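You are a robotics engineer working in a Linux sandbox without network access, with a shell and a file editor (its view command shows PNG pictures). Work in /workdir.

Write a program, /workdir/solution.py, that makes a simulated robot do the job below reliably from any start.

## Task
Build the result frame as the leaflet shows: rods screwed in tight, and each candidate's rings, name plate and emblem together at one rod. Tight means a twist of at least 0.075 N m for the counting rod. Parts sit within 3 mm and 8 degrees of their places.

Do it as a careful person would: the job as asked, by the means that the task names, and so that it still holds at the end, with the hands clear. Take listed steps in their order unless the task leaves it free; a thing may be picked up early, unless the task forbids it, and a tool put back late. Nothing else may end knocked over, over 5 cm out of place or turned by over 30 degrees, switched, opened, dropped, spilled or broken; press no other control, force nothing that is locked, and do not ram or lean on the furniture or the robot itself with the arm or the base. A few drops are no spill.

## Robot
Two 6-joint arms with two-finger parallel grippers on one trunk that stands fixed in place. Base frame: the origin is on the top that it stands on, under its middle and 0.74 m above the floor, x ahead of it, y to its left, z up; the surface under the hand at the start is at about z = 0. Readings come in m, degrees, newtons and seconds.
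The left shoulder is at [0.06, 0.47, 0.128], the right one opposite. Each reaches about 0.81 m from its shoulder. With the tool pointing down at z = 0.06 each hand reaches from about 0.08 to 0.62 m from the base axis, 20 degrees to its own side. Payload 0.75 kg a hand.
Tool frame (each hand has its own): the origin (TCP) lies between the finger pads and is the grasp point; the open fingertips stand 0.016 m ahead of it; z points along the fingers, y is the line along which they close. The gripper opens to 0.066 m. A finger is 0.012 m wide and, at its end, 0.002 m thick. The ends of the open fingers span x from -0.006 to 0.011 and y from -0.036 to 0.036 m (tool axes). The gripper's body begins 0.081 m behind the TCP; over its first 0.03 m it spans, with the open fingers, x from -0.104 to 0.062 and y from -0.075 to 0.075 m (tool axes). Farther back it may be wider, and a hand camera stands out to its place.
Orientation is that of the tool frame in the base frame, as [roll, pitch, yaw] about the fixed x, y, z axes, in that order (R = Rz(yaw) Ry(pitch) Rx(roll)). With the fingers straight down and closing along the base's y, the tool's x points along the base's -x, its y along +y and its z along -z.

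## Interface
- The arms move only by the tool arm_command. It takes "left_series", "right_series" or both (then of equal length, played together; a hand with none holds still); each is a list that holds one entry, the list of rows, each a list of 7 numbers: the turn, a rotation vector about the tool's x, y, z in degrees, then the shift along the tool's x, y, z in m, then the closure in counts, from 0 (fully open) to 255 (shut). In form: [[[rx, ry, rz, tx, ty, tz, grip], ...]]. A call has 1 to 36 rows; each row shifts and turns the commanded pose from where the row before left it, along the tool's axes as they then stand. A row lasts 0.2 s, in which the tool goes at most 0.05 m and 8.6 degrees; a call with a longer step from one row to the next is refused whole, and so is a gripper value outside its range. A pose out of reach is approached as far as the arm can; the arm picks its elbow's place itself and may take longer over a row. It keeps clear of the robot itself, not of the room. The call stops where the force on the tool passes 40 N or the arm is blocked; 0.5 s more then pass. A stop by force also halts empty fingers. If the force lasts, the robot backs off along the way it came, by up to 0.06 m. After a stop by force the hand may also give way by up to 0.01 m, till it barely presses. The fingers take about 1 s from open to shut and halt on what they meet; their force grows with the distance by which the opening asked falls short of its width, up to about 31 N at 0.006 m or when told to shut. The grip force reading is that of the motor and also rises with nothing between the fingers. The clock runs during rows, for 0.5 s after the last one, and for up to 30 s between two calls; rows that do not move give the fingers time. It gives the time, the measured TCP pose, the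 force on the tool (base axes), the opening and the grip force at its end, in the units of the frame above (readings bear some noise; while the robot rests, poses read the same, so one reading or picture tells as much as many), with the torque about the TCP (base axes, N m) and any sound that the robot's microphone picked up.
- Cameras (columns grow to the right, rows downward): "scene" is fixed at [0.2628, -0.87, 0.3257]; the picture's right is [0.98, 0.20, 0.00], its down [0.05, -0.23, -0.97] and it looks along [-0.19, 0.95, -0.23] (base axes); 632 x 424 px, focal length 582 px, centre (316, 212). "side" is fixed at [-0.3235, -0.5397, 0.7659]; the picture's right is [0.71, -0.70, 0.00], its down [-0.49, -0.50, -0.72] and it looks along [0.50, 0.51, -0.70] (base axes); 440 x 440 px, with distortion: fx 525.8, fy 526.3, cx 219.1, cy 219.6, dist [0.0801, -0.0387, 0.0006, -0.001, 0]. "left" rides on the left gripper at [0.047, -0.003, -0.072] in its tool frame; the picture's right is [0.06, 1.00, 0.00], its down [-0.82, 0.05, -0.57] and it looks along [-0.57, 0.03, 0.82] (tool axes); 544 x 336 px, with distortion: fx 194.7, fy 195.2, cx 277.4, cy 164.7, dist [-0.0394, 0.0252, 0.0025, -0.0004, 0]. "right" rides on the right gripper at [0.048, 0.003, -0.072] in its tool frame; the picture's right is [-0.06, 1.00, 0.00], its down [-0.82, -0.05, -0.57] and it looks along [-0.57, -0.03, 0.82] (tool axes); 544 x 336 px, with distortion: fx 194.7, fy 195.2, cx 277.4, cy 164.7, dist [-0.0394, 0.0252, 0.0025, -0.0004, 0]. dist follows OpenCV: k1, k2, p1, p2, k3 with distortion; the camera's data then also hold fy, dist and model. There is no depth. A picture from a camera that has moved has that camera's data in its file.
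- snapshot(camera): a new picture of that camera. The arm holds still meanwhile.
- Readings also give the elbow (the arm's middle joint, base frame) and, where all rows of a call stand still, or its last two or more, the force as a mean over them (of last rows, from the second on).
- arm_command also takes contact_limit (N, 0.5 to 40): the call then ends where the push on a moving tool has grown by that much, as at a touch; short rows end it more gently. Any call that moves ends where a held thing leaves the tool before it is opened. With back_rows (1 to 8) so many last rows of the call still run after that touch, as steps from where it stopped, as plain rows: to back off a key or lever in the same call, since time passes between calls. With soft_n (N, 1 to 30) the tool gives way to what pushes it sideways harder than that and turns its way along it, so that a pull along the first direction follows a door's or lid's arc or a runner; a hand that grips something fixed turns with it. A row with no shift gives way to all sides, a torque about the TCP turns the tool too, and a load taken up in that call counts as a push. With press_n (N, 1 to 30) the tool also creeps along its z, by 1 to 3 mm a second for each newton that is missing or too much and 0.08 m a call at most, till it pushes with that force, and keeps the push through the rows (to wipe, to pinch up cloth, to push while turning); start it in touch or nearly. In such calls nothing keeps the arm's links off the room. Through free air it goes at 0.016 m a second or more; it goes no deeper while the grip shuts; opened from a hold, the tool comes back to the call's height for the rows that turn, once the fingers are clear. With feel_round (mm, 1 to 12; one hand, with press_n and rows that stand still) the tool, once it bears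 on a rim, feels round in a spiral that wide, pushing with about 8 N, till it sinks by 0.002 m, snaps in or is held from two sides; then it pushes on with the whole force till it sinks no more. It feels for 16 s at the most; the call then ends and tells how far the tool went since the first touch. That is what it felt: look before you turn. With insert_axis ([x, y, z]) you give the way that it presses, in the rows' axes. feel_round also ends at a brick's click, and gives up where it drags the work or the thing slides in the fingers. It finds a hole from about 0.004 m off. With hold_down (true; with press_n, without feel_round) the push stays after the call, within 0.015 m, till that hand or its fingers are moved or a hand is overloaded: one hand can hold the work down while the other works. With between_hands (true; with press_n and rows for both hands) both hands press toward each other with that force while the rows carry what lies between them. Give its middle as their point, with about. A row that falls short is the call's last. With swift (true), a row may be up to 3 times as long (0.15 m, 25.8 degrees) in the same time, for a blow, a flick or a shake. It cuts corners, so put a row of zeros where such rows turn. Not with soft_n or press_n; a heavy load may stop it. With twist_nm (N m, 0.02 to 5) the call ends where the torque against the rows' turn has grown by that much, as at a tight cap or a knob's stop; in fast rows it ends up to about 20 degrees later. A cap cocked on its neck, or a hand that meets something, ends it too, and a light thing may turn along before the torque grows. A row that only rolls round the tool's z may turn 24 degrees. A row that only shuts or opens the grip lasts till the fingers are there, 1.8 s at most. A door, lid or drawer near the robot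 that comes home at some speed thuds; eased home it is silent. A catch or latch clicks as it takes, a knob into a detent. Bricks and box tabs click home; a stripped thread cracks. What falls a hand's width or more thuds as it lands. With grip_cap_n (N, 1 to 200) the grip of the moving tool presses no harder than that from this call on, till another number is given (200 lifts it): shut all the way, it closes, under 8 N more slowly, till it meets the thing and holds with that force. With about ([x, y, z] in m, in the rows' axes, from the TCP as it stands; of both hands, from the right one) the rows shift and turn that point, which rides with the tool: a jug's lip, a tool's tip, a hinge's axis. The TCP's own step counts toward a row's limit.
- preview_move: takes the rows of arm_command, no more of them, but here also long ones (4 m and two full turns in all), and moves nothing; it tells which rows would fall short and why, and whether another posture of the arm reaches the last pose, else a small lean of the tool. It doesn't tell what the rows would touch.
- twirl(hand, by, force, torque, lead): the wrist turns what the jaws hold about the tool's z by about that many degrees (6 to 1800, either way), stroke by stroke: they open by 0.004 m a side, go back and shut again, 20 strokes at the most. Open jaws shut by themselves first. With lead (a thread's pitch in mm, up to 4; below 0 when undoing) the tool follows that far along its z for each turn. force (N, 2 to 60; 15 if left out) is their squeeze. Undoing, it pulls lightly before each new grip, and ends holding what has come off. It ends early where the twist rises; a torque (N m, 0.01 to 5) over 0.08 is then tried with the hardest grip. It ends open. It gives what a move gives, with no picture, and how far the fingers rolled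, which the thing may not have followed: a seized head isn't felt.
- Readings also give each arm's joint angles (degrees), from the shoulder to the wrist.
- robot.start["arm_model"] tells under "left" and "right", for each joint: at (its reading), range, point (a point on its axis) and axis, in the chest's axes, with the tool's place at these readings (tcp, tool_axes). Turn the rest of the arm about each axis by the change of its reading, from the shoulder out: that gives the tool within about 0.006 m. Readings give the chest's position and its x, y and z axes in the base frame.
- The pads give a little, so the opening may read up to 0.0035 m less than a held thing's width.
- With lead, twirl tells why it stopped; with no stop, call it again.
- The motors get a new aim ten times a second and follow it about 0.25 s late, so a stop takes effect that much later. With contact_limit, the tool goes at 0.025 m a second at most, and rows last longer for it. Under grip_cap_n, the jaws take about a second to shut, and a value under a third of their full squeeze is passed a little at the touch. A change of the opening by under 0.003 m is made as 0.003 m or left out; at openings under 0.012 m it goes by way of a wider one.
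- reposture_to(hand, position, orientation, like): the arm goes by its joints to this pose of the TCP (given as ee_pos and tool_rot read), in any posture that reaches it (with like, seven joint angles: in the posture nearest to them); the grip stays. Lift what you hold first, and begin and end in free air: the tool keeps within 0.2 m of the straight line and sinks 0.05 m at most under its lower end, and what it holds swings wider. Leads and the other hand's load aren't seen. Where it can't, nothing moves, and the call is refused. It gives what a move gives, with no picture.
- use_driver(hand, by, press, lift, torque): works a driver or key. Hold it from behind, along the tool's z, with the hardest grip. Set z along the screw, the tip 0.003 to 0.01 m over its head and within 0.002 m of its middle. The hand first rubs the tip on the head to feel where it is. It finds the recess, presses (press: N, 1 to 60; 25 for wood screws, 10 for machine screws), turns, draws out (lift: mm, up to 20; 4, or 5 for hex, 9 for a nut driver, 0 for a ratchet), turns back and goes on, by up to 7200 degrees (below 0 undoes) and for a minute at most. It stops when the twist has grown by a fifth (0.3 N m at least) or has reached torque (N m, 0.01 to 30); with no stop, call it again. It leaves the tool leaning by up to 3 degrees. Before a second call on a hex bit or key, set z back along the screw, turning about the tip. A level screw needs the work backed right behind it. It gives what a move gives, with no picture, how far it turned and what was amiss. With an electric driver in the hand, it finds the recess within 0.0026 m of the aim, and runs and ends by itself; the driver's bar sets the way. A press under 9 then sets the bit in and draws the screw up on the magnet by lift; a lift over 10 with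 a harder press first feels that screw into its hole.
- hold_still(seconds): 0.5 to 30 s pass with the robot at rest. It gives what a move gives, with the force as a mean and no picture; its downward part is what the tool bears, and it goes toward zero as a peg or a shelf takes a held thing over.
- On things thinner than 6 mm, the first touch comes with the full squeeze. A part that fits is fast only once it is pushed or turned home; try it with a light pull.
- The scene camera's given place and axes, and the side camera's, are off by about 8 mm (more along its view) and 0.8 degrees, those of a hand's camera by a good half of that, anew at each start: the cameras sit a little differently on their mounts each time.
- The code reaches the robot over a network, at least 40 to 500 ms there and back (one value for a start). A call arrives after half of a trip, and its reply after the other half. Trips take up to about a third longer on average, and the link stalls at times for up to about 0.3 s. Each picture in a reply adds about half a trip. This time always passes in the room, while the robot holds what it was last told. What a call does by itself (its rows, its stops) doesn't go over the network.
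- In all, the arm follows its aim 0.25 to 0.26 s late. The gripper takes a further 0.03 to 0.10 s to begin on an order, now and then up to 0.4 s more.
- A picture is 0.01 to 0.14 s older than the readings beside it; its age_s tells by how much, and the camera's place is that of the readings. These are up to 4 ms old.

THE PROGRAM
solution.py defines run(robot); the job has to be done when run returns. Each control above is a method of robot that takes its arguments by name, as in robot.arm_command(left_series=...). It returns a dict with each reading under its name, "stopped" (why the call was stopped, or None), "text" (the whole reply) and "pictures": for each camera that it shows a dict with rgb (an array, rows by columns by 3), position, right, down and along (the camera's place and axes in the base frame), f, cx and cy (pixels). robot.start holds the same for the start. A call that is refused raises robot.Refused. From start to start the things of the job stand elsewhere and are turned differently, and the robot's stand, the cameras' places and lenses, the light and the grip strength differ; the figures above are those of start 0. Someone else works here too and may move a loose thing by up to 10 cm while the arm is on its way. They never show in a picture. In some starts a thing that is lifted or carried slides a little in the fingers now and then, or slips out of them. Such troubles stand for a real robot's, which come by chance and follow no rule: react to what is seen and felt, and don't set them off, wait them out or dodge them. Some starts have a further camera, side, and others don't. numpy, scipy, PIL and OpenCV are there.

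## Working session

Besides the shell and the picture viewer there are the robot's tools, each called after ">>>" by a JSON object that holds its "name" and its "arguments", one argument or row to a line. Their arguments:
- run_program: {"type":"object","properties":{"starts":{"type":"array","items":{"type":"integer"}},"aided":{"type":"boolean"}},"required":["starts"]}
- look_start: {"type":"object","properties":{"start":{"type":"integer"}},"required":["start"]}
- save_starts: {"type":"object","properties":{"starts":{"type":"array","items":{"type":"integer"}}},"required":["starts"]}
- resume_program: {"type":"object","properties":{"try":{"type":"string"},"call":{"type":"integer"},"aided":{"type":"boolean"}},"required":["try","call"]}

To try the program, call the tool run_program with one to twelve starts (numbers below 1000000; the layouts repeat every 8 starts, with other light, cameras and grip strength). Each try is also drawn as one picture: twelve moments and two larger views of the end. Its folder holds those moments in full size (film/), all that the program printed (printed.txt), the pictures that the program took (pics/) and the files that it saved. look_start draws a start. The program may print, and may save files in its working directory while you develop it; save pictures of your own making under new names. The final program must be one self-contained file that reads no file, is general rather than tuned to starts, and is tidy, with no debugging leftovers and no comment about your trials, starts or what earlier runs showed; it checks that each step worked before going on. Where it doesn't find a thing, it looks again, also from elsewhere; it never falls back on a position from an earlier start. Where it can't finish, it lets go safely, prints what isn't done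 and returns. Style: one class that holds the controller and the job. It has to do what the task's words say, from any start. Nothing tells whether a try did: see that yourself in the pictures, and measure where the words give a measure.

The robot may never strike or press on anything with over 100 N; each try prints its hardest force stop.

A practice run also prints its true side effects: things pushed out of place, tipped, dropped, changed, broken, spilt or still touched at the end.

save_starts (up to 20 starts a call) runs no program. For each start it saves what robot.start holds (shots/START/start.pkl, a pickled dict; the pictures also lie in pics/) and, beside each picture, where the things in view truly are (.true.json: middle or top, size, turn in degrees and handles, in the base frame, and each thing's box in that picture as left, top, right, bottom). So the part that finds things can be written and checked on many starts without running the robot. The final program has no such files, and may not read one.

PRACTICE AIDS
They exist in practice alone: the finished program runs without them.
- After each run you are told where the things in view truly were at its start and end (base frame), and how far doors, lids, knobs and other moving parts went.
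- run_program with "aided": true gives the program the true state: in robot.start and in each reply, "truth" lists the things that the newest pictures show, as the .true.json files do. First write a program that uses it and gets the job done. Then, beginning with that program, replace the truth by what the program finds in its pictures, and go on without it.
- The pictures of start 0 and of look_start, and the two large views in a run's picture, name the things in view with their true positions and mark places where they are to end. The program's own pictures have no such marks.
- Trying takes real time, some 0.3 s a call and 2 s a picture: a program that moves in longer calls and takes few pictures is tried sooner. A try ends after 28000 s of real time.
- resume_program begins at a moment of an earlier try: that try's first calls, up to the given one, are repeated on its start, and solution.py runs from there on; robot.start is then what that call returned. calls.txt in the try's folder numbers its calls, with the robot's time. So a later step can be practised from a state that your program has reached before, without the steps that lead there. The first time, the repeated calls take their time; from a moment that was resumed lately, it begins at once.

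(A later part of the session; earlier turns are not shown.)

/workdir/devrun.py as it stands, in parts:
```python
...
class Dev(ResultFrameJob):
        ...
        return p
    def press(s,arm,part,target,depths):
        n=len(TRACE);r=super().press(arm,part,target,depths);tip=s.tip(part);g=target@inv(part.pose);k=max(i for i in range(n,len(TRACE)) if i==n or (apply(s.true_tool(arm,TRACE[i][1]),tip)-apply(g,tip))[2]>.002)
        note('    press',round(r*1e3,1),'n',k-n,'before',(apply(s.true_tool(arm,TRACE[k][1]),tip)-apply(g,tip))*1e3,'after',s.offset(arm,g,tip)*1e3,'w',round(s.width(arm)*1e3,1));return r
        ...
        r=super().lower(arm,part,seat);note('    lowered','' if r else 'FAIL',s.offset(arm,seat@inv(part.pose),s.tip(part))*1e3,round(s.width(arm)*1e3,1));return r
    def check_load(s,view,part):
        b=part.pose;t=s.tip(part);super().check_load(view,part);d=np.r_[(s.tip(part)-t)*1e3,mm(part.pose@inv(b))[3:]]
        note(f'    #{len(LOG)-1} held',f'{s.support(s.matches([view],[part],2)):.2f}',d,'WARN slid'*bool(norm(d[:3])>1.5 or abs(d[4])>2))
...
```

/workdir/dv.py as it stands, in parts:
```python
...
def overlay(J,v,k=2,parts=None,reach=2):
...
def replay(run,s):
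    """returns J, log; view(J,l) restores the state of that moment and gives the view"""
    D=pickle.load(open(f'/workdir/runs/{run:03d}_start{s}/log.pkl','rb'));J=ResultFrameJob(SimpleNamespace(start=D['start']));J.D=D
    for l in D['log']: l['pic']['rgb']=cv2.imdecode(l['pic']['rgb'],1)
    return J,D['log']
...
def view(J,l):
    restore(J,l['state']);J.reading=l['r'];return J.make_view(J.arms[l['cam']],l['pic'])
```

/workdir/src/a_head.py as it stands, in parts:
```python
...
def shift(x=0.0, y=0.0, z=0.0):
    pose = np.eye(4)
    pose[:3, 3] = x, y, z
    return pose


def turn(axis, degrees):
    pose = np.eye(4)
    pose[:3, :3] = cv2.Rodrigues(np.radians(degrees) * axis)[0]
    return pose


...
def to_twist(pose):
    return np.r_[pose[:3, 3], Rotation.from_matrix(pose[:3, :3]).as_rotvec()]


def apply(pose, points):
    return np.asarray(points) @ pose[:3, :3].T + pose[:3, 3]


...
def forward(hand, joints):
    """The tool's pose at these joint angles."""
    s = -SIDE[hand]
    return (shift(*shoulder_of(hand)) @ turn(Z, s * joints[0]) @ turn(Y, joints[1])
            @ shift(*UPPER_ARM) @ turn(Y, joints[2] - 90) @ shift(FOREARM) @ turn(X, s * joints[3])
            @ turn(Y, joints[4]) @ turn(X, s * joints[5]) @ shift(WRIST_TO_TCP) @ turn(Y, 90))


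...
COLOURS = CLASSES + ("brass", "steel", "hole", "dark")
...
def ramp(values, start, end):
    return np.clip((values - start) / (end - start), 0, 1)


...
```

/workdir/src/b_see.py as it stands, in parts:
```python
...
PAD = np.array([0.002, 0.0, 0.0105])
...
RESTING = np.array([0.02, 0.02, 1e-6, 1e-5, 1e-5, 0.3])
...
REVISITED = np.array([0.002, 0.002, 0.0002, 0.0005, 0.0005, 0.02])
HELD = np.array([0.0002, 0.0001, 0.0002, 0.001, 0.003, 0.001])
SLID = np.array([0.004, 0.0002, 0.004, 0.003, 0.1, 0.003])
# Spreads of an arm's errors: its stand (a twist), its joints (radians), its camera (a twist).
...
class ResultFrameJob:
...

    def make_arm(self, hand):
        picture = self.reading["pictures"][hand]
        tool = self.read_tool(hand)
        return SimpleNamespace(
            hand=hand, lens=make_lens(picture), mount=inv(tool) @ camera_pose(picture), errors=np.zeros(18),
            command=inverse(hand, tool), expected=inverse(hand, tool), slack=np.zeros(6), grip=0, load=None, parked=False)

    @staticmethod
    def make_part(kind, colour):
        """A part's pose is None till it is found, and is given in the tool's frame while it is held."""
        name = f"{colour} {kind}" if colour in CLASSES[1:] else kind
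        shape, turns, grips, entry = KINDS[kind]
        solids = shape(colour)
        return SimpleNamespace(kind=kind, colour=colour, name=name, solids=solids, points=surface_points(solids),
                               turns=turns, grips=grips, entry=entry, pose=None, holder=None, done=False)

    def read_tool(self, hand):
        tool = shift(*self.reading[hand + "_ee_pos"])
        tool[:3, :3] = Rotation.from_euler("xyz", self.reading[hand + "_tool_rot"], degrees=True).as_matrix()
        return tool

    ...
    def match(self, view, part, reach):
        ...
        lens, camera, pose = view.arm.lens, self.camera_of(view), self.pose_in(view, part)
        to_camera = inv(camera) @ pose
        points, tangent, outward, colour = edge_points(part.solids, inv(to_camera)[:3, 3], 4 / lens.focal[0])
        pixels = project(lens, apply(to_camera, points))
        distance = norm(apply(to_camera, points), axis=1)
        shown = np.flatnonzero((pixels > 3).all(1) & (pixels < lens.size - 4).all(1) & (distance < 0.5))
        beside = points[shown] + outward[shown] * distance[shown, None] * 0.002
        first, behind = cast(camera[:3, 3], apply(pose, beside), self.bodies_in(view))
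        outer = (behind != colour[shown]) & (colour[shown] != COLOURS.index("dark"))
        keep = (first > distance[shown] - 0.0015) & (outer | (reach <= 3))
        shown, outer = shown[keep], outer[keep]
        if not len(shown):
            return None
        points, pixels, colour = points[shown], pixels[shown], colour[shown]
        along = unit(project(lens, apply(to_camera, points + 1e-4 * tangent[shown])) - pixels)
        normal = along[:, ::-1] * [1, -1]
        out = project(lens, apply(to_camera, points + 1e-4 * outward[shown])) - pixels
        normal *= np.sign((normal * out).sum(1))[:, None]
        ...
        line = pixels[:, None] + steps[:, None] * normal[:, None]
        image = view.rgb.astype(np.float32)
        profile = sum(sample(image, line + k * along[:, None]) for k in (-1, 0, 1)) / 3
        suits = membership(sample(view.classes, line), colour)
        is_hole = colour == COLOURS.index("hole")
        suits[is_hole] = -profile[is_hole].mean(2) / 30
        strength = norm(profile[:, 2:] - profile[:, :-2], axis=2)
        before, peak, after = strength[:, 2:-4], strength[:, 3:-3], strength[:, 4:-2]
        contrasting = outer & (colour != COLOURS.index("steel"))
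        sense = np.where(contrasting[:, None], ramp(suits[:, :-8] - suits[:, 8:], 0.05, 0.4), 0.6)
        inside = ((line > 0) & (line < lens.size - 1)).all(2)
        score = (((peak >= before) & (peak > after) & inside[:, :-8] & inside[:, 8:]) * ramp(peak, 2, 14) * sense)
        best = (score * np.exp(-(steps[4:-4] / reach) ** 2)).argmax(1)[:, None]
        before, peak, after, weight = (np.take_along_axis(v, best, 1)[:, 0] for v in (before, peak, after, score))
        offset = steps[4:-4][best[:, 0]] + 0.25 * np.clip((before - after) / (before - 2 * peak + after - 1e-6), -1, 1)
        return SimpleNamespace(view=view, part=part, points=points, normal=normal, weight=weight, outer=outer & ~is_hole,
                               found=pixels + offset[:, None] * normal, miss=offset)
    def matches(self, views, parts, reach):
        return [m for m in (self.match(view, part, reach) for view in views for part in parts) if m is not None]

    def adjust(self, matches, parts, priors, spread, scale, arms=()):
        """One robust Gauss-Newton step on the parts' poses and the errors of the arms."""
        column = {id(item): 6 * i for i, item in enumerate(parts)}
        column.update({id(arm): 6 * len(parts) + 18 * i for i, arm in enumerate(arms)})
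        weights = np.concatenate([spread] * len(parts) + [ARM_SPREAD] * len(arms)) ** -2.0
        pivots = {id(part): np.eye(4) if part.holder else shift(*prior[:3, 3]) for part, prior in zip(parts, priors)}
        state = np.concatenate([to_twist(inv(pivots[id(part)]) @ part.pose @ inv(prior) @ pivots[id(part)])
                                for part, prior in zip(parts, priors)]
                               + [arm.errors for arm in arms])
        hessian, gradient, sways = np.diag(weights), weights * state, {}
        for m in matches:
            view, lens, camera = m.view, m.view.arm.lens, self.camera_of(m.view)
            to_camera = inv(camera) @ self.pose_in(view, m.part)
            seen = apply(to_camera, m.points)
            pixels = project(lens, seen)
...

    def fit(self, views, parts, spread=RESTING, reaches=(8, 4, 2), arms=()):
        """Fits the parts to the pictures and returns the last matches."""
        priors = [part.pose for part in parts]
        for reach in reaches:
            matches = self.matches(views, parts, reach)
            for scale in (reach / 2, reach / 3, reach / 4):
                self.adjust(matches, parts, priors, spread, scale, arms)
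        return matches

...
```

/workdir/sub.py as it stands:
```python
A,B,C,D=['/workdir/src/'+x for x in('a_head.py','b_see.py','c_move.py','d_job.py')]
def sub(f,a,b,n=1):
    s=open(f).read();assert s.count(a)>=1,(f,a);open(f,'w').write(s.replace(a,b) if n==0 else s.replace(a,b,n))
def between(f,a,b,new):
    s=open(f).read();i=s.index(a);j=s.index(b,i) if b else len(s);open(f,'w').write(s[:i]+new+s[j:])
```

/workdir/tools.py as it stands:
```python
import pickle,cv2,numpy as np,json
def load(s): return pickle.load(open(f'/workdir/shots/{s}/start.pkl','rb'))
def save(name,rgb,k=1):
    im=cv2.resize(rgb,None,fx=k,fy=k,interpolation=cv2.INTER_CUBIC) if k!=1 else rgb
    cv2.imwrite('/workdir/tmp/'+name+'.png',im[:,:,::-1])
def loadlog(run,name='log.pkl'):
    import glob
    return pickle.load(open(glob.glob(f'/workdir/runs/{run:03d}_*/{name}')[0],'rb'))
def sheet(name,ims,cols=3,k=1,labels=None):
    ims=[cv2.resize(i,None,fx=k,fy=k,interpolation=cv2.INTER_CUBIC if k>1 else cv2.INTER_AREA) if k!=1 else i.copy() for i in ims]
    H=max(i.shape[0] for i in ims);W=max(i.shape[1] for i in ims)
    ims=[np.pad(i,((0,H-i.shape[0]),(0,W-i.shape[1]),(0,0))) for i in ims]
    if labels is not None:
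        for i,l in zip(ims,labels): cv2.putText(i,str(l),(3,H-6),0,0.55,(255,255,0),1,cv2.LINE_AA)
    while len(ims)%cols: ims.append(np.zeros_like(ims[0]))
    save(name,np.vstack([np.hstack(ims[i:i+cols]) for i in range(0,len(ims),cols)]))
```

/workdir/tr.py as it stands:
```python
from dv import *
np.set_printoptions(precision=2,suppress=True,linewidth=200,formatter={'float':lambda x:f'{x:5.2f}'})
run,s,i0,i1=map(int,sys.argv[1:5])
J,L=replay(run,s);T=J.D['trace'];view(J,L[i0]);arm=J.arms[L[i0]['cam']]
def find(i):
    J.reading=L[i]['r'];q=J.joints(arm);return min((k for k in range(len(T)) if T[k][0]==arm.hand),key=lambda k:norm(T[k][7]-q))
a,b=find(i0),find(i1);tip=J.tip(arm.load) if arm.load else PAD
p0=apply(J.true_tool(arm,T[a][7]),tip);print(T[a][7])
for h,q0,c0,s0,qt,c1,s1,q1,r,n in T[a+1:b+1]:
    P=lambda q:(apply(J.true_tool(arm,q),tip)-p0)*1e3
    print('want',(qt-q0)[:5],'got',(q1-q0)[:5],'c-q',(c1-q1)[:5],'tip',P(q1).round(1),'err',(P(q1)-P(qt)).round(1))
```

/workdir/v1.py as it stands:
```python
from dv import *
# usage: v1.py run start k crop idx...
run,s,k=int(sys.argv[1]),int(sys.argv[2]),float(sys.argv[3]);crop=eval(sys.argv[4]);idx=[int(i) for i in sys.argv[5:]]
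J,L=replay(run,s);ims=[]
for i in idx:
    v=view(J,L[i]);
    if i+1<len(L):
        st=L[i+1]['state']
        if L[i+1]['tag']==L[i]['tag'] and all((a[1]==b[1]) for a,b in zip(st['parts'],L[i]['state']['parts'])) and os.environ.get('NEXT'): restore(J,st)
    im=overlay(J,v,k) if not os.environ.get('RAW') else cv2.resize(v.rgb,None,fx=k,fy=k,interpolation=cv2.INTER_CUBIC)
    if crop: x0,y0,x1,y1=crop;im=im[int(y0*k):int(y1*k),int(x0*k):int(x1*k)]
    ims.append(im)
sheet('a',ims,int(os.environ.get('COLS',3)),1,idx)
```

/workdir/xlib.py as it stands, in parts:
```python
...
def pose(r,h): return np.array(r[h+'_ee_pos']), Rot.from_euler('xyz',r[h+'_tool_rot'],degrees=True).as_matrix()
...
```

```bash
cd /workdir && cat > n1.py <<'E'
from dv import *
np.set_printoptions(precision=2,suppress=True,linewidth=200,formatter={'float':lambda x:f'{x:5.2f}'})
R=[]
for s in (0,1,2,4,5,6,7):
    D=pickle.load(open(f'runs/017_start{s}/log.pkl','rb'));T=D['trace'];rows=[]
    for k,(h,q0,c0,s0,qt,c1,s1,q1,r,n) in enumerate(T):
        P=lambda q:apply(forward(h,q),PAD)*1e3
        d=P(qt)-P(q0)
        if r and norm(d)<3:
            e=to_twist(inv(forward(h,qt))@forward(h,q1))
            rows.append(np.r_[s,h=='left',qt-q0,q1-qt,P(q1)-P(qt),d,np.degrees(e[3:]),q0,s1-s0])
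    a=np.array(rows);R.append(a)
    print(s,len(a),'joint err sd',a[:,8:14].std(0),'tip',a[:,14:17].std(0),'rot',a[:,20:23].std(0))
a=np.concatenate(R);print(np.corrcoef(a[:,8:14].T))
for j in range(6):
    w,e=a[:,2+j],a[:,8+j];ds=a[:,29+j]
    print('joint',j,[f"{nm}: n={m.sum()} gain={(w[m]+e[m])@w[m]/(w[m]@w[m]+1e-9):.2f} along={np.mean(e[m]*np.sign(w[m])):.2f} sd={e[m].std():.2f}" for nm,m in (('zero',abs(w)<.02),('same',(abs(w)>.02)&(abs(ds)<.05)),('rev',(abs(w)>.02)&(abs(ds)>.05))) if m.sum()>3])
print('lateral pct',np.percentile(norm(a[:,14:16],axis=1),[25,50,75,90,99]))
for lo,hi in((0,40),(40,60),(60,80),(80,130)):
    m=(a[:,27]>lo)&(a[:,27]<=hi);print(lo,m.sum(),a[m,8:14].std(0),a[m,14:17].std(0))
E
python n1.py
```

```text
0 101 joint err sd [ 0.10  0.14  0.18  0.11  0.20  0.25] tip [ 0.71  0.65  0.99] rot [ 0.11  0.19  0.24]
1 106 joint err sd [ 0.09  0.15  0.21  0.11  0.24  0.28] tip [ 0.75  0.70  1.00] rot [ 0.15  0.21  0.26]
2 128 joint err sd [ 0.09  0.16  0.24  0.14  0.28  0.28] tip [ 0.63  0.82  1.07] rot [ 0.15  0.24  0.26]
4 239 joint err sd [ 0.09  0.18  0.29  0.23  0.27  0.30] tip [ 0.72  0.71  1.10] rot [ 0.15  0.22  0.24]
5 175 joint err sd [ 0.10  0.15  0.22  0.13  0.23  0.22] tip [ 0.77  0.67  1.03] rot [ 0.17  0.19  0.23]
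6 169 joint err sd [ 0.10  0.12  0.19  0.16  0.24  0.31] tip [ 0.72  0.73  0.98] rot [ 0.14  0.20  0.29]
7 276 joint err sd [ 0.11  0.16  0.25  0.11  0.25  0.24] tip [ 0.72  0.79  1.24] rot [ 0.18  0.20  0.23]
[[ 1.00  0.04 -0.08 -0.37  0.06  0.11]
 [ 0.04  1.00 -0.61 -0.02  0.52 -0.01]
 [-0.08 -0.61  1.00  0.05 -0.70 -0.01]
 [-0.37 -0.02  0.05  1.00 -0.05 -0.41]
 [ 0.06  0.52 -0.70 -0.05  1.00  0.01]
 [ 0.11 -0.01 -0.01 -0.41  0.01  1.00]]
joint 0 ['zero: n=159 gain=0.49 along=-0.00 sd=0.07', 'same: n=579 gain=0.93 along=-0.01 sd=0.09', 'rev: n=456 gain=0.82 along=-0.06 sd=0.12']
joint 1 ['zero: n=101 gain=1.29 along=0.01 sd=0.10', 'same: n=452 gain=1.20 along=0.05 sd=0.16', 'rev: n=641 gain=0.98 along=-0.07 sd=0.16']
joint 2 ['zero: n=87 gain=-3.09 along=-0.03 sd=0.15', 'same: n=496 gain=1.03 along=0.07 sd=0.23', 'rev: n=611 gain=0.83 along=-0.01 sd=0.25']
joint 3 ['zero: n=1155 gain=0.00 along=0.00 sd=0.14', 'same: n=5 gain=1.03 along=0.23 sd=0.26', 'rev: n=34 gain=1.05 along=0.06 sd=0.41']
joint 4 ['zero: n=1105 gain=0.00 along=0.00 sd=0.24', 'same: n=20 gain=1.00 along=0.14 sd=0.41', 'rev: n=69 gain=1.09 along=0.09 sd=0.30']
joint 5 ['zero: n=1026 gain=0.00 along=0.00 sd=0.20', 'same: n=26 gain=1.00 along=0.23 sd=0.44', 'rev: n=142 gain=1.00 along=-0.05 sd=0.51']
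lateral pct [ 0.51  0.79  1.16  1.61  2.42]
0 48 [ 0.12  0.09  0.16  0.49  0.24  0.50] [ 0.86  0.59  0.77]
40 156 [ 0.10  0.13  0.17  0.18  0.26  0.18] [ 0.70  0.73  0.99]
60 582 [ 0.10  0.15  0.21  0.12  0.23  0.30] [ 0.70  0.73  1.11]
80 408 [ 0.09  0.18  0.30  0.10  0.27  0.19] [ 0.74  0.75  1.11]
```

```bash
cd /workdir && cat > n2.py <<'E'
from dv import *
np.set_printoptions(precision=2,suppress=True,linewidth=200,formatter={'float':lambda x:f'{x:5.2f}'})
R=[];PAIR=[]
for s in (0,1,2,4,5,6,7):
    D=pickle.load(open(f'runs/017_start{s}/log.pkl','rb'));T=D['trace'];last=None
    for k,(h,q0,c0,s0,qt,c1,s1,q1,r,n) in enumerate(T):
        P=lambda q:apply(forward(h,q),PAD)*1e3
        d=P(qt)-P(q0);e=P(q1)-P(qt)
        if r and norm(d)<3:
            R.append(np.r_[norm(d),norm(P(c1)-P(c0)),e,abs(s1-s0).max(),abs(s1-s0)[1:3].max()])
            if last is not None and last[0]==k-1 and norm(last[2]-q0)<1e-3: PAIR.append(np.r_[last[1],e,abs(s1-s0)[1:3].max()])
        last=(k,e,q1) if r and norm(d)<22 else None
a=np.array(R);p=np.array(PAIR)
for lo,hi in((0,.7),(.7,1),(1,1.5),(1.5,2),(2,3),(3,5),(5,8),(8,30)):
    m=(a[:,1]>lo)&(a[:,1]<=hi);print('cmd step',lo,hi,m.sum(),a[m,2:5].std(0) if m.any() else '')
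print('lag1',[np.polyfit(p[:,i],p[:,3+i],1)[0].round(2) for i in range(3)],len(p))
m=p[:,6]<.05;print('lag1 no reversal',[np.polyfit(p[m,i],p[m,3+i],1)[0].round(2) for i in range(3)],m.sum(),p[m,3:6].std(0))
E
python n2.py; grep -n "arm_command" runs/017_start4/calls.txt | sed -n 1100,1104p | cut -c1-250
```

```text
cmd step 0 0.7 3 [ 0.33  0.69  1.01]
cmd step 0.7 1 37 [ 0.46  0.44  0.54]
cmd step 1 1.5 94 [ 0.58  0.65  0.81]
cmd step 1.5 2 49 [ 0.61  0.62  1.07]
cmd step 2 3 74 [ 0.66  0.61  1.21]
cmd step 3 5 197 [ 0.75  0.71  1.01]
cmd step 5 8 360 [ 0.70  0.76  1.07]
cmd step 8 30 380 [ 0.80  0.80  1.21]
lag1 [np.float64(0.3), np.float64(-0.13), np.float64(0.01)] 1002
lag1 no reversal [np.float64(0.37), np.float64(-0.03), np.float64(0.11)] 339 [ 0.71  0.61  0.97]
1239:1239 1642.5 s arm_command
1240:1240 1643.8 s arm_command
1241:1241 1645.2 s arm_command
1242:1242 1649.3 s arm_command
1244:1244 1651.0 s arm_command
```

```bash
cd /workdir && python sm.py 17 5 13 | grep -v ' base 0' | cut -c1-130 | head -24; python sm.py 17 6 13 | grep -v ' base 0' | head -14; python sm.py 17 2 13 | head -16;  NEXT=1 COLS=2 python v1.py 17 9 1.4 None 15 16 17 18
```

```text
[13] yellow plate call 1067 t 1471
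 plan right tilt -15 az -155 179 score 11.6 at [-5.4 -113.2 0 ] cpu 1.0
 #103 plate 0.86 [-1.3 1.1 0 0 0 0.2]
 #104 held 0.84 [0 0 0 0 0 -0.] 
 press 1.9 n 7 before [-0.9 -1.1 2.3] after [-0.6 -0.5 0.4] w 54.8
 #105 held 0.83 [-0.1 0 0 0 -0.1 0 ] 
 press 2.4 n 1 before [-0.4 0.4 3.1] after [0.1 2.3 -2.1] w 54.8
 #106 held 0.79 [-0.1 0 0 0 -0.1 0 ] 
 press 1.1 n 1 before [-0.1 0.3 3.8] after [-0.2 1.3 -1.3] w 54.8
 #107 held 0.82 [5.6 0 -1.5 0 8.6 0 ] WARN slid
 press -0.7 n 6 before [-0.3 0 4.3] after [-0.2 0 0.8] w 54.8
 #108 held 0.65 [11.3 0 -7.7 0 14.4 0 ] WARN slid
 press -8.5 n 7 before [0.5 1.3 8.6] after [0.7 2.2 8.6] w 54.8
 #109 held 0.38 [0 0 0 0 0 -0.] 
 !! 1135 stopped in row 1 (right hand): the force on the tool passed its limit at 40 N (the readings are from after the stop); the
 press -9.6 n 6 before [-0.3 0.1 11.6] after [0.3 4.8 9.8] w 54.8
 #110 held 0.57 [-8.6 0 4.4 0 -13.2 0 ] WARN slid
 press -4.3 n 2 before [0 0.1 4.6] after [0.6 0.1 4.5] w 54.8
 #111 held 0.69 [9.1 0 -2.8 0 18. 0 ] WARN slid
 press -4.1 n 7 before [2.6 1.7 5.6] after [3.8 -0.3 4.2] w 54.8
 #112 held 0.77 [0 0 0 0 0 0.] 
 #112 base FAIL 0.42 [0 0 0 0 0 0.]
 press -8.5 n 7 before [3.1 1.1 8.4] after [3.4 2.9 8.5] w 54.8
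 #113 held 0.82 [0.1 0 0 0 0 0 ] 
[13] yellow plate call 1051 t 1330
 plan right tilt 30 az 86 88 score 7.6 at [16.8 -96.1 0 ] cpu 0.8
 #98 plate 0.89 [0.8 0.9 -0.1 0 0 0.4]
 #99 held 0.42 [0 -0.1 0 0 0 0 ] 
 press 4.4 n 7 before [-0.4 0.4 4.8] after [-0.2 0.6 -5.5] w 12.7
 #100 held 0.35 [2. 0.5 -3.7 0 3. 0.2] WARN slid
 press -0.5 n 2 before [-0.3 0.4 4.6] after [0 1.7 0.5] w 12.7
 #101 held 0.36 [0 0 0 0 0 0.] 
 press -2.5 n 6 before [0.5 -0.4 4.5] after [0.7 1.5 2.5] w 12.7
 #102 held 0.33 [0.1 0 0.1 0 -0.1 0 ] 
 press -2.2 n 4 before [0.2 0.1 3.1] after [-0.1 2.9 2.3] w 12.7
 #103 held 0.56 [-0.1 0 0.1 0 -0.1 0 ] 
 press -2.5 n 3 before [0.1 0 3.5] after [-2.3 1.6 2.5] w 12.7
 #104 held 0.62 [0.5 -0.5 2.7 0 3.3 -0.2] WARN slid
[13] yellow plate call 952 t 1282
 plan right tilt 20 az 67 82 score 8.4 at [109.5 -158. 0 ] cpu 0.3
 #88 plate 0.92 [-0.1 0.3 0 0 0 0.4]
 #89 held 0.44 [-0.5 -0.3 2.8 0 0.1 -0.1] WARN slid
 #89 base 0.64 [-0.3 -0.5 0.1 0 0 -0.3]
 press 2.4 n 4 before [0 -0.2 4.1] after [-0.6 0.7 -2.1] w 12.8
 #90 held 0.31 [7.6 0 -8.2 0 0.3 0 ] WARN slid
 #90 base 0.63 [-2.4 1.6 -0.2 0 0 -2. ]
 press -2.6 n 7 before [-0.1 -0.4 4.1] after [0.4 0.7 2.3] w 12.8
 #91 held 0.16 [0 0 0 0 0 0.] 
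 #91 base 0.70 [2.2 -1.8 0.2 0 0 2. ]
 press -1.8 n 7 before [-0.1 0 4.1] after [-0.2 5.9 1.7] w 12.8
 #92 held 0.43 [-6.7 0.1 -2.4 0 -5.7 0 ] WARN slid
 #92 base 0.69 [0 0 -0.1 0 0 0 ]
 press 0.1 n 7 before [0.2 0.8 6.6] after [1. 1.7 -0.1] w 12.8
 #93 held 0.37 [2.4 -0.8 0.2 -0.1 -13.5 -0.2] WARN slid
```

View /workdir/tmp/a.png

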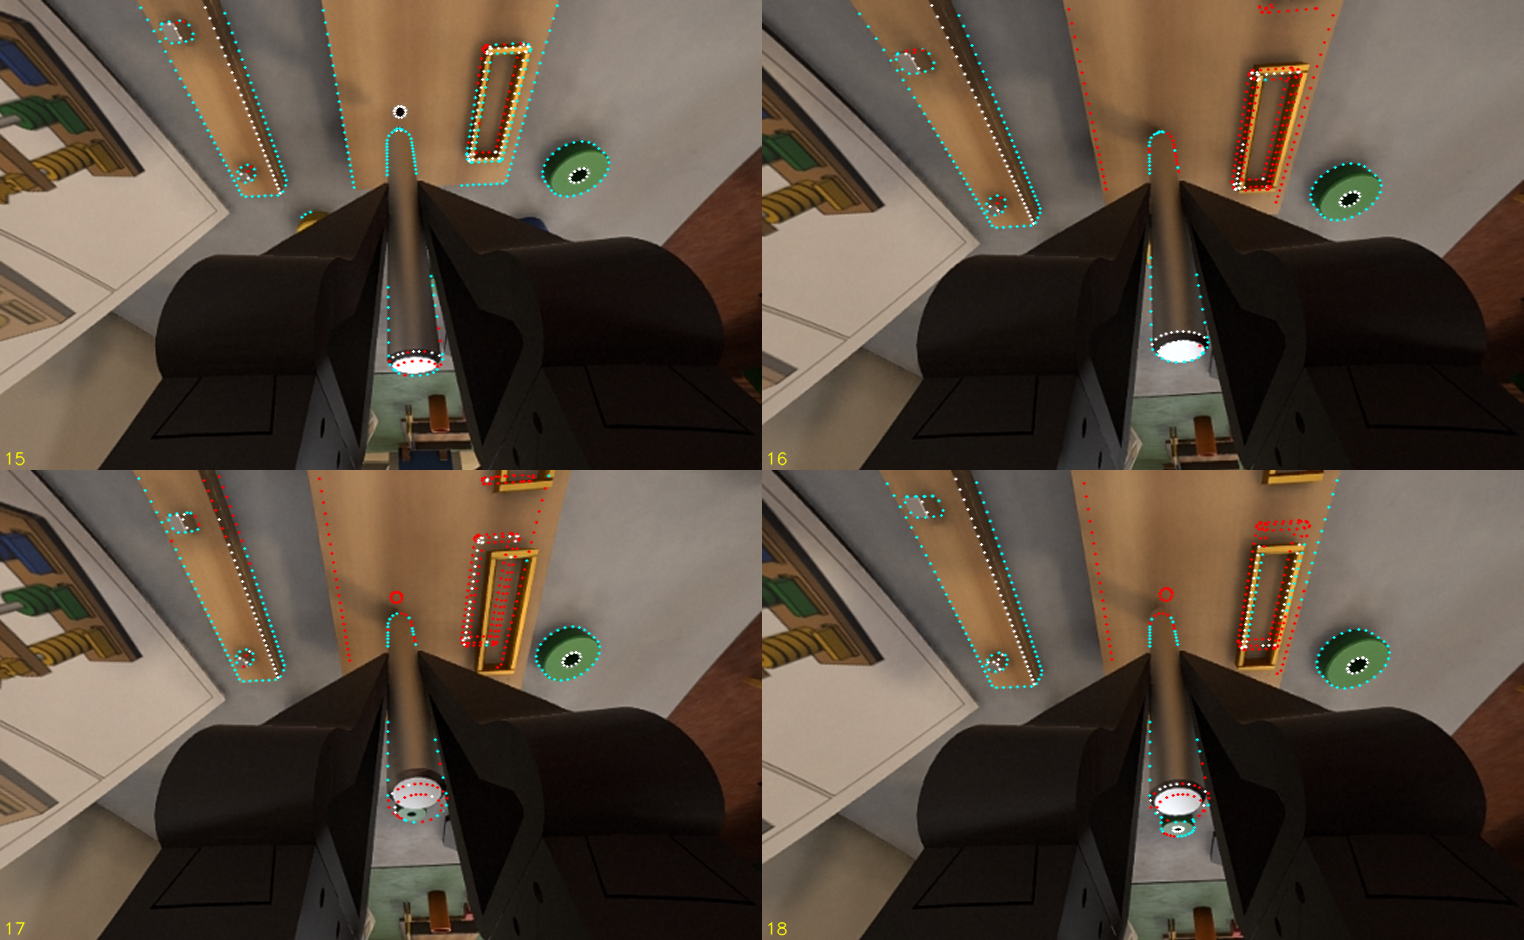

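```bash
cd /workdir && NEXT=1 COLS=2 python v1.py 17 4 3.2 "(160,0,400,200)" 104 114 && cp tmp/a.png tmp/b.png && NEXT=1 COLS=2 python v1.py 17 6 3.2 "(160,20,400,220)" 99 100 && python -c "
import cv2,numpy as np
cv2.imwrite('tmp/a.png',np.vstack([cv2.imread('tmp/b.png'),cv2.imread('tmp/a.png')]))"
```

```text
(no output)
```

View /workdir/tmp/a.png

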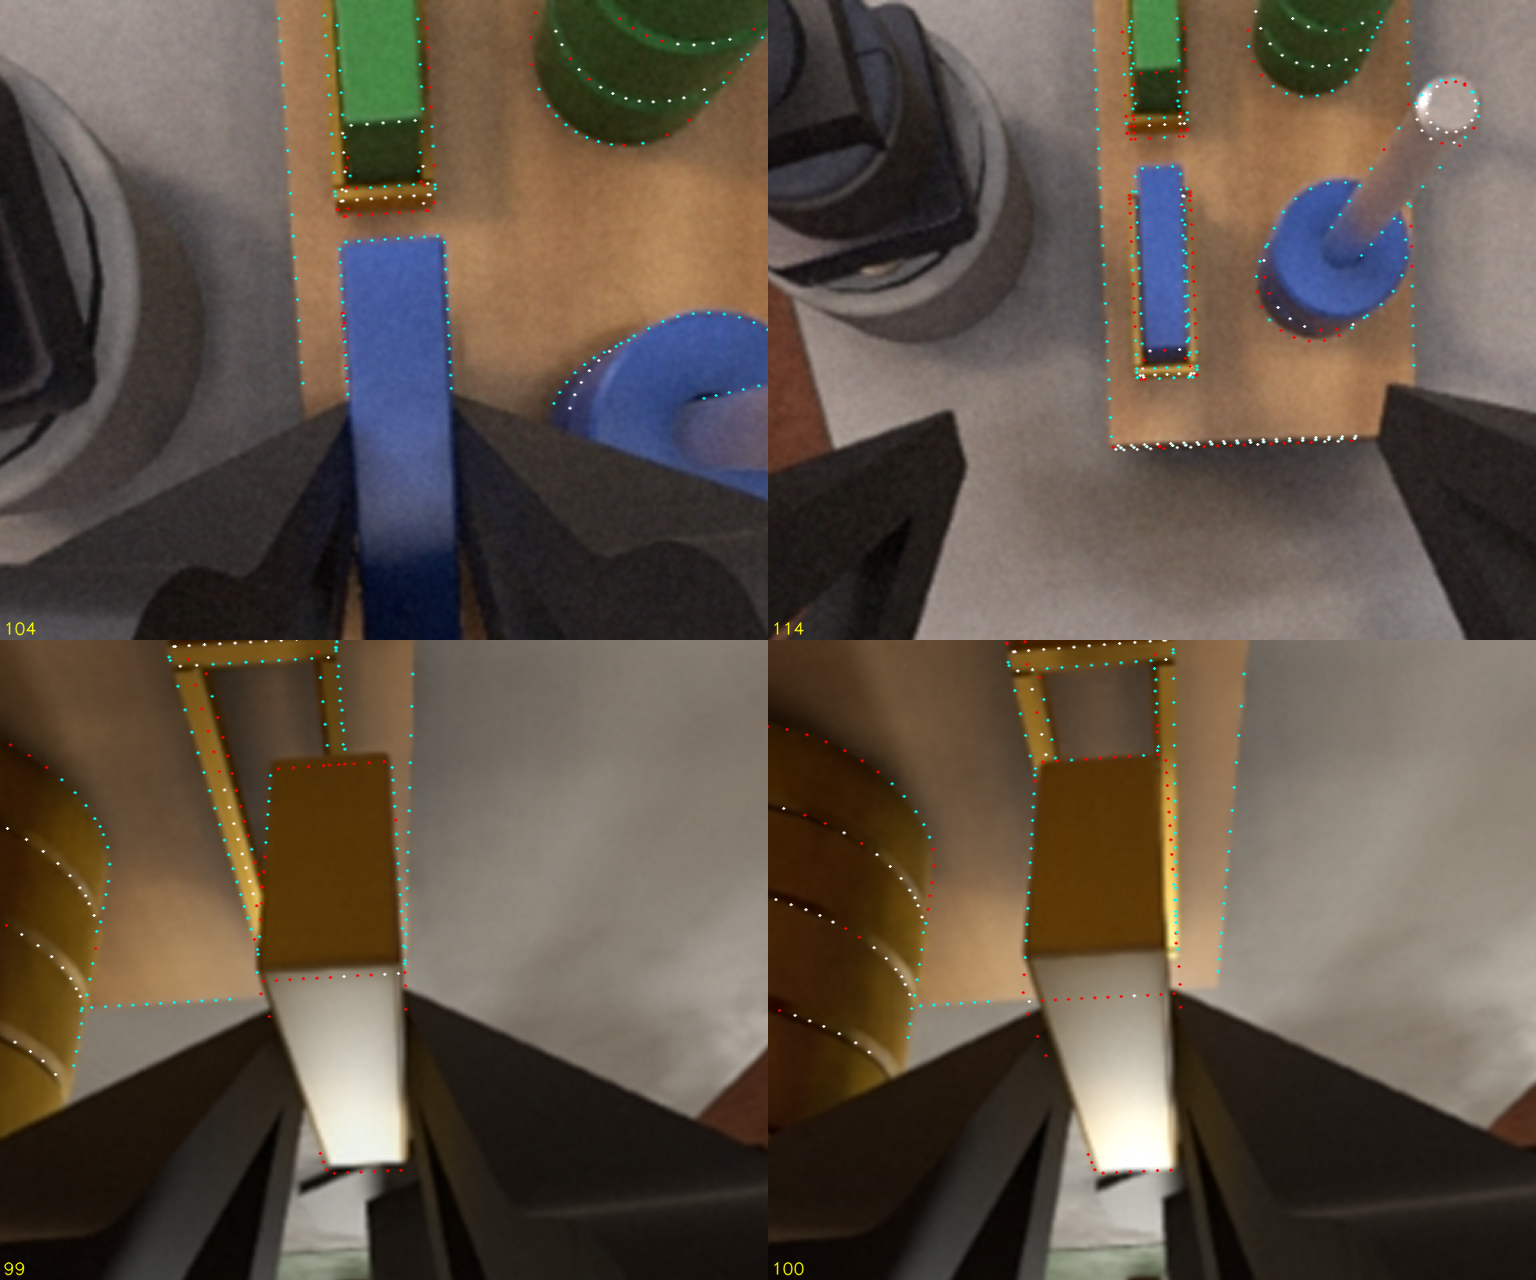

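```bash
cd /workdir
cp -r src src17 && python - <<'E'
from sub import *
# held parts: pivot at the pads, all edges count
sub(B,'''        outer = (behind != colour[shown]) & (colour[shown] != COLOURS.index("dark"))
''','''        outer = (behind != colour[shown]) & (colour[shown] != COLOURS.index("dark")) | (part.holder is not None)
''')
sub(B,'''contrasting = outer & (colour != COLOURS.index("steel"))''','''contrasting = outer & (colour != COLOURS.index("steel")) & (part.holder is None)''')
sub(B,'''        pivots = {id(part): np.eye(4) if part.holder else shift(*prior[:3, 3]) for part, prior in zip(parts, priors)}
''','''        pivots = {id(part): self.hinge(prior) if part.holder else shift(*prior[:3, 3])
                  for part, prior in zip(parts, priors)}
''')
sub(B,'''    def adjust(self,''','''    @staticmethod
    def hinge(pose):
        """The frame in which a held part of this pose slides and swivels: at the pads, z along the part."""
        return shift(*PAD) @ turn(Y, np.degrees(np.arctan2(pose[0, 2], pose[2, 2])))

    def adjust(self,''')
sub(B,'''    def fit(self, views, parts, spread=RESTING, reaches=(8, 4, 2), arms=()):
        """Fits the parts to the pictures and returns the last matches."""
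        priors = [part.pose for part in parts]
''','''    def fit(self, views, parts, spread=RESTING, reaches=(8, 4, 2), arms=(), priors=None):
        """Fits the parts to the pictures and returns the last matches."""
        priors = priors or [part.pose for part in parts]
''')
sub(B,'''HELD = np.array([0.0002, 0.0001, 0.0002, 0.001, 0.003, 0.001])
SLID = np.array([0.004, 0.0002, 0.004, 0.003, 0.1, 0.003])''','''HELD = np.array([0.0006, 0.0003, 0.0002, 0.002, 0.005, 0.004])
SLID = np.array([0.0006, 0.0003, 0.003, 0.002, 0.1, 0.004])''')
between(D,'    def check_load(','    def press(','''    def check_load(self, views, part):
        """Fits the held part to pictures, and follows it if it has slid or swivelled in the fingers."""
        def agreement(matches):
            return sum((ramp(m.weight, 0, 0.4) * np.exp(-m.miss ** 2)).sum() for m in matches) / (
                sum(len(m.miss) for m in matches) + 3)
        before, hinge = part.pose, self.hinge(part.pose)
        best = agreement(self.fit(views, [part], HELD, (4, 2, 2))) + 0.05, part.pose
        for slide, swivel in product((0, -0.004, 0.004), (0, -5, 5, -10, 10, -16, 16)):
            part.pose = hinge @ shift(0, 0, slide) @ turn(Y, swivel) @ inv(hinge) @ before
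            score = agreement(self.fit(views, [part], SLID, (7, 4, 2), priors=[before]))
            off = to_twist(inv(hinge) @ part.pose @ inv(before) @ hinge)
            score -= 0.01 * norm(off / SLID / [2, 2, 1, 2, 1, 2])
            if score > best[0]:
                best = score, part.pose
        part.pose = best[1]
        return best[0]

''')
E
cat > h1.py <<'E'
from dv import *
# h1.py run start i0 i1 : track the held part through logged pictures
run,s=int(sys.argv[1]),int(sys.argv[2]);idx=[int(i) for i in sys.argv[3:]];J,L=replay(run,s);ims=[];pose=None;first=None
np.set_printoptions(precision=1)
for i in idx:
    v=view(J,L[i]);p=v.arm.load
    if p is None: continue
    if first is None or L[i]['tag']!=L[i-1]['tag'] or not L[i-1]['state']['parts'][[q is p for q in J.parts].index(True)][1]: first=pose=p.pose
    p.pose=pose;t=time.process_time();sc=J.check_load([v],p);pose=p.pose;H=J.hinge(first);o=to_twist(inv(H)@pose@inv(first)@H)
    print(i,p.name,f'{sc:.2f}',np.r_[o[:3]*1e3,np.degrees(o[3:])],f'{time.process_time()-t:.1f}s')
    ims.append(overlay(J,v,2.4,[p])[int(30*2.4):int(300*2.4),int(205*2.4):int(365*2.4)])
sheet('a',ims,4,1,idx)
E
python h1.py 17 0 44 45 46 47 48 50 52 53
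```

```text
44 rod 0.75 [-0.8  0.5 -0.1 -0.1 -0.  -0. ] 0.3s
45 rod 0.56 [-0.8  0.4 -0.5 -0.   3.8 -0. ] 0.3s
46 rod 0.65 [-0.7  0.4 -0.3  0.   6.2 -0. ] 0.3s
47 rod 0.71 [-0.5  0.6 -0.4  0.  15.4 -0. ] 0.3s
48 rod 0.68 [-0.4  0.4  0.   0.1 13.5 -0. ] 0.3s
50 rod 0.71 [-0.3  0.3  0.4  0.2 16.6 -0.1] 0.3s
52 rod 0.78 [-0.4  0.3  0.6  0.3 18.5 -0.1] 0.3s
53 rod 0.80 [-0.8  0.2  0.8  0.4 18.7 -0.1] 0.3s
```

View /workdir/tmp/a.png

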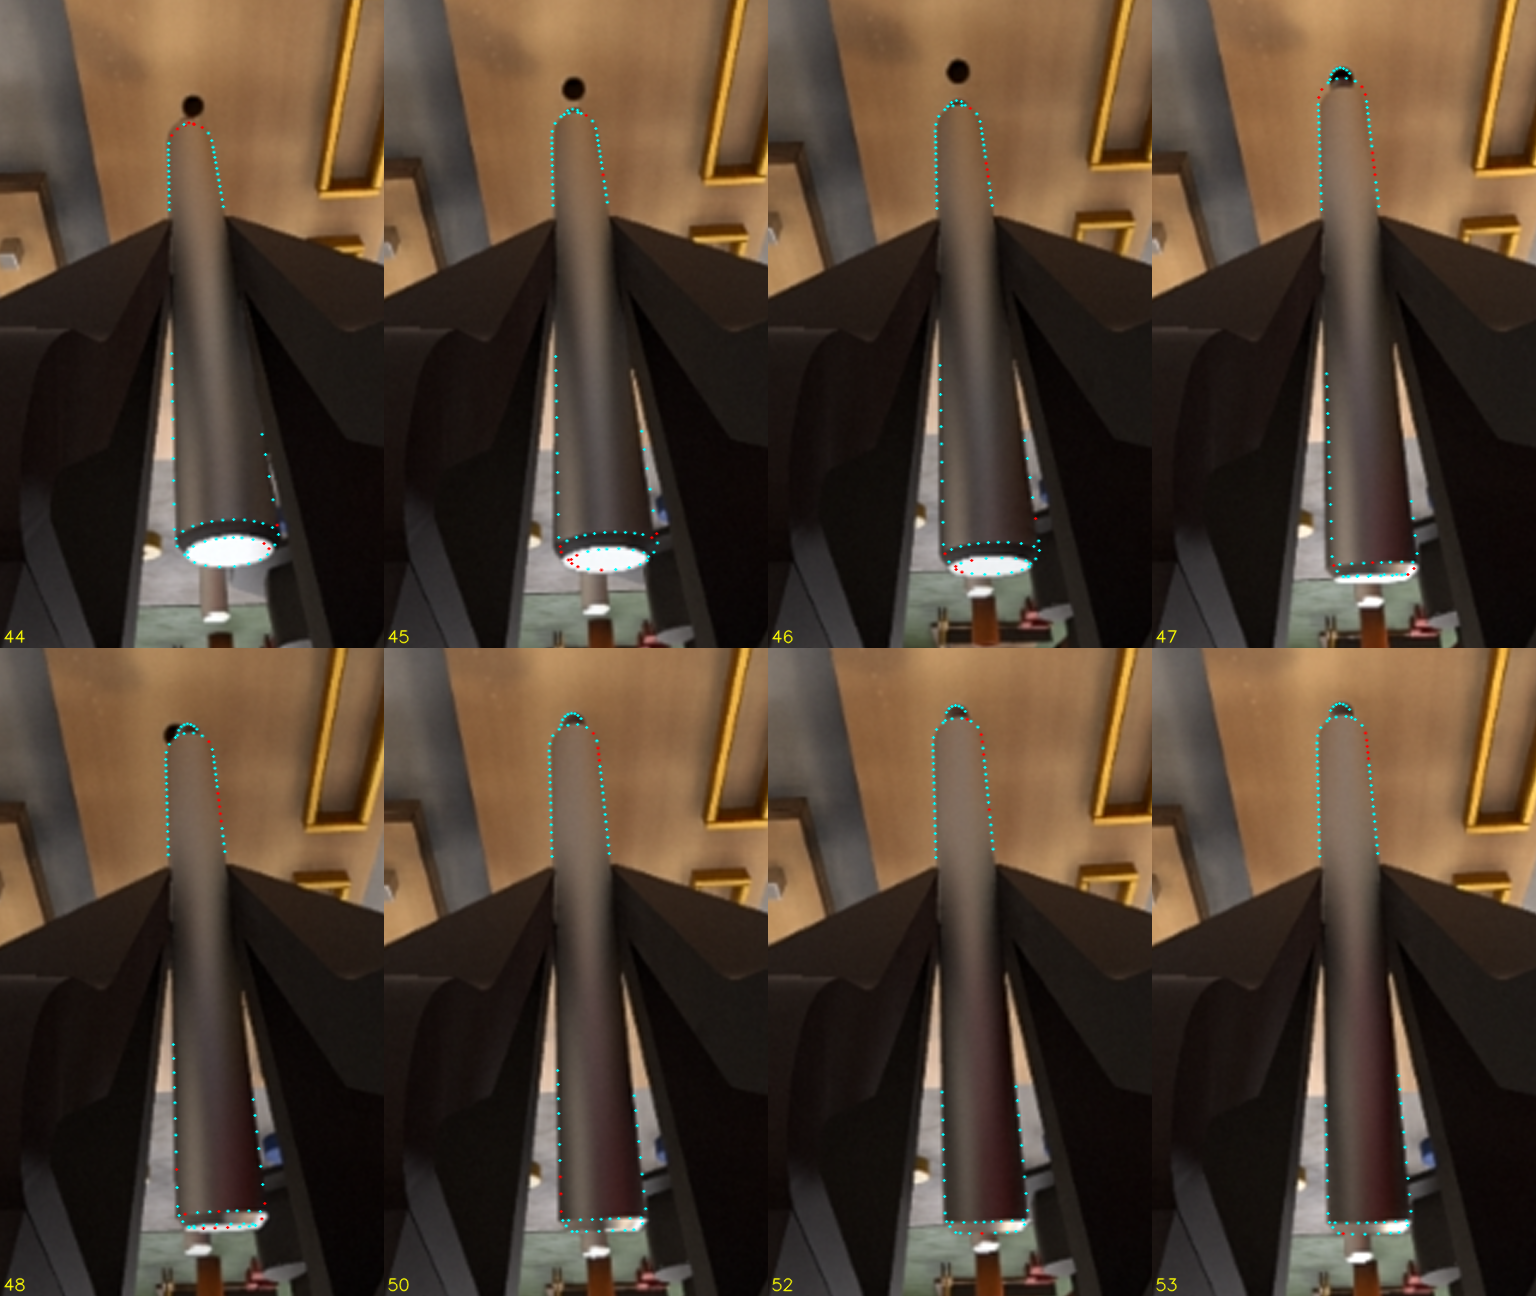

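```bash
cd /workdir && sed -i 's/^HELD = .*/HELD = np.array([0.0006, 0.0003, 0.0002, 0.005, 0.005, 0.005])/; s/^SLID = .*/SLID = np.array([0.0006, 0.0003, 0.003, 0.005, 0.1, 0.005])/' src/b_see.py && sed -i 's/\[int(30\*2.4):int(300\*2.4),int(205\*2.4):int(365\*2.4)\]/[int(30*2.4):int(260*2.4),int(205*2.4):int(365*2.4)]/' h1.py && python h1.py 17 2 89 90 91 92 && cp tmp/a.png tmp/b.png && python h1.py 17 5 104 107 108 110 && cp tmp/a.png tmp/c.png && python h1.py 17 4 129 130 131 134 135 | head -5;  python h1.py 17 4 85 119 130 134 >/dev/null && python -c "
import cv2,numpy as np
cv2.imwrite('tmp/a.png',np.vstack([cv2.imread('tmp/'+x+'.png') for x in 'bca']))"
```

```text
89 yellow plate 0.71 [ 0.2 -0.5 -0.9  0.   0.   0.1] 0.2s
90 yellow plate 0.75 [ 0.2 -0.6 -0.9  0.   0.   0.1] 0.2s
91 yellow plate 0.74 [ 0.2 -0.6 -0.9 -0.   0.1 -0. ] 0.2s
92 yellow plate 0.74 [ 0.2 -0.7 -0.9 -0.1  0.1 -0.1] 0.2s
104 yellow plate 0.78 [ 0.5 -0.  -1.9 -0.   0.8 -0.1] 0.2s
107 yellow plate 0.78 [ 0.6 -0.  -1.9 -0.   0.7 -0.1] 0.2s
108 yellow plate 0.87 [ 0.6 -0.  -2.  -0.   0.6 -0. ] 0.2s
110 yellow plate 0.69 [-0.2 -0.  -1.9 -0.   6.6 -0.1] 0.2s
130 green tree 0.74 [0.2 0.  0.4 0.1 1.2 0. ] 0.3s
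134 blue book 0.70 [ 0.9  0.   1.6  0.1 -0.7  0. ] 0.3s
135 blue book 0.77 [ 1.   0.   1.5  0.1 -0.7  0. ] 0.3s
```

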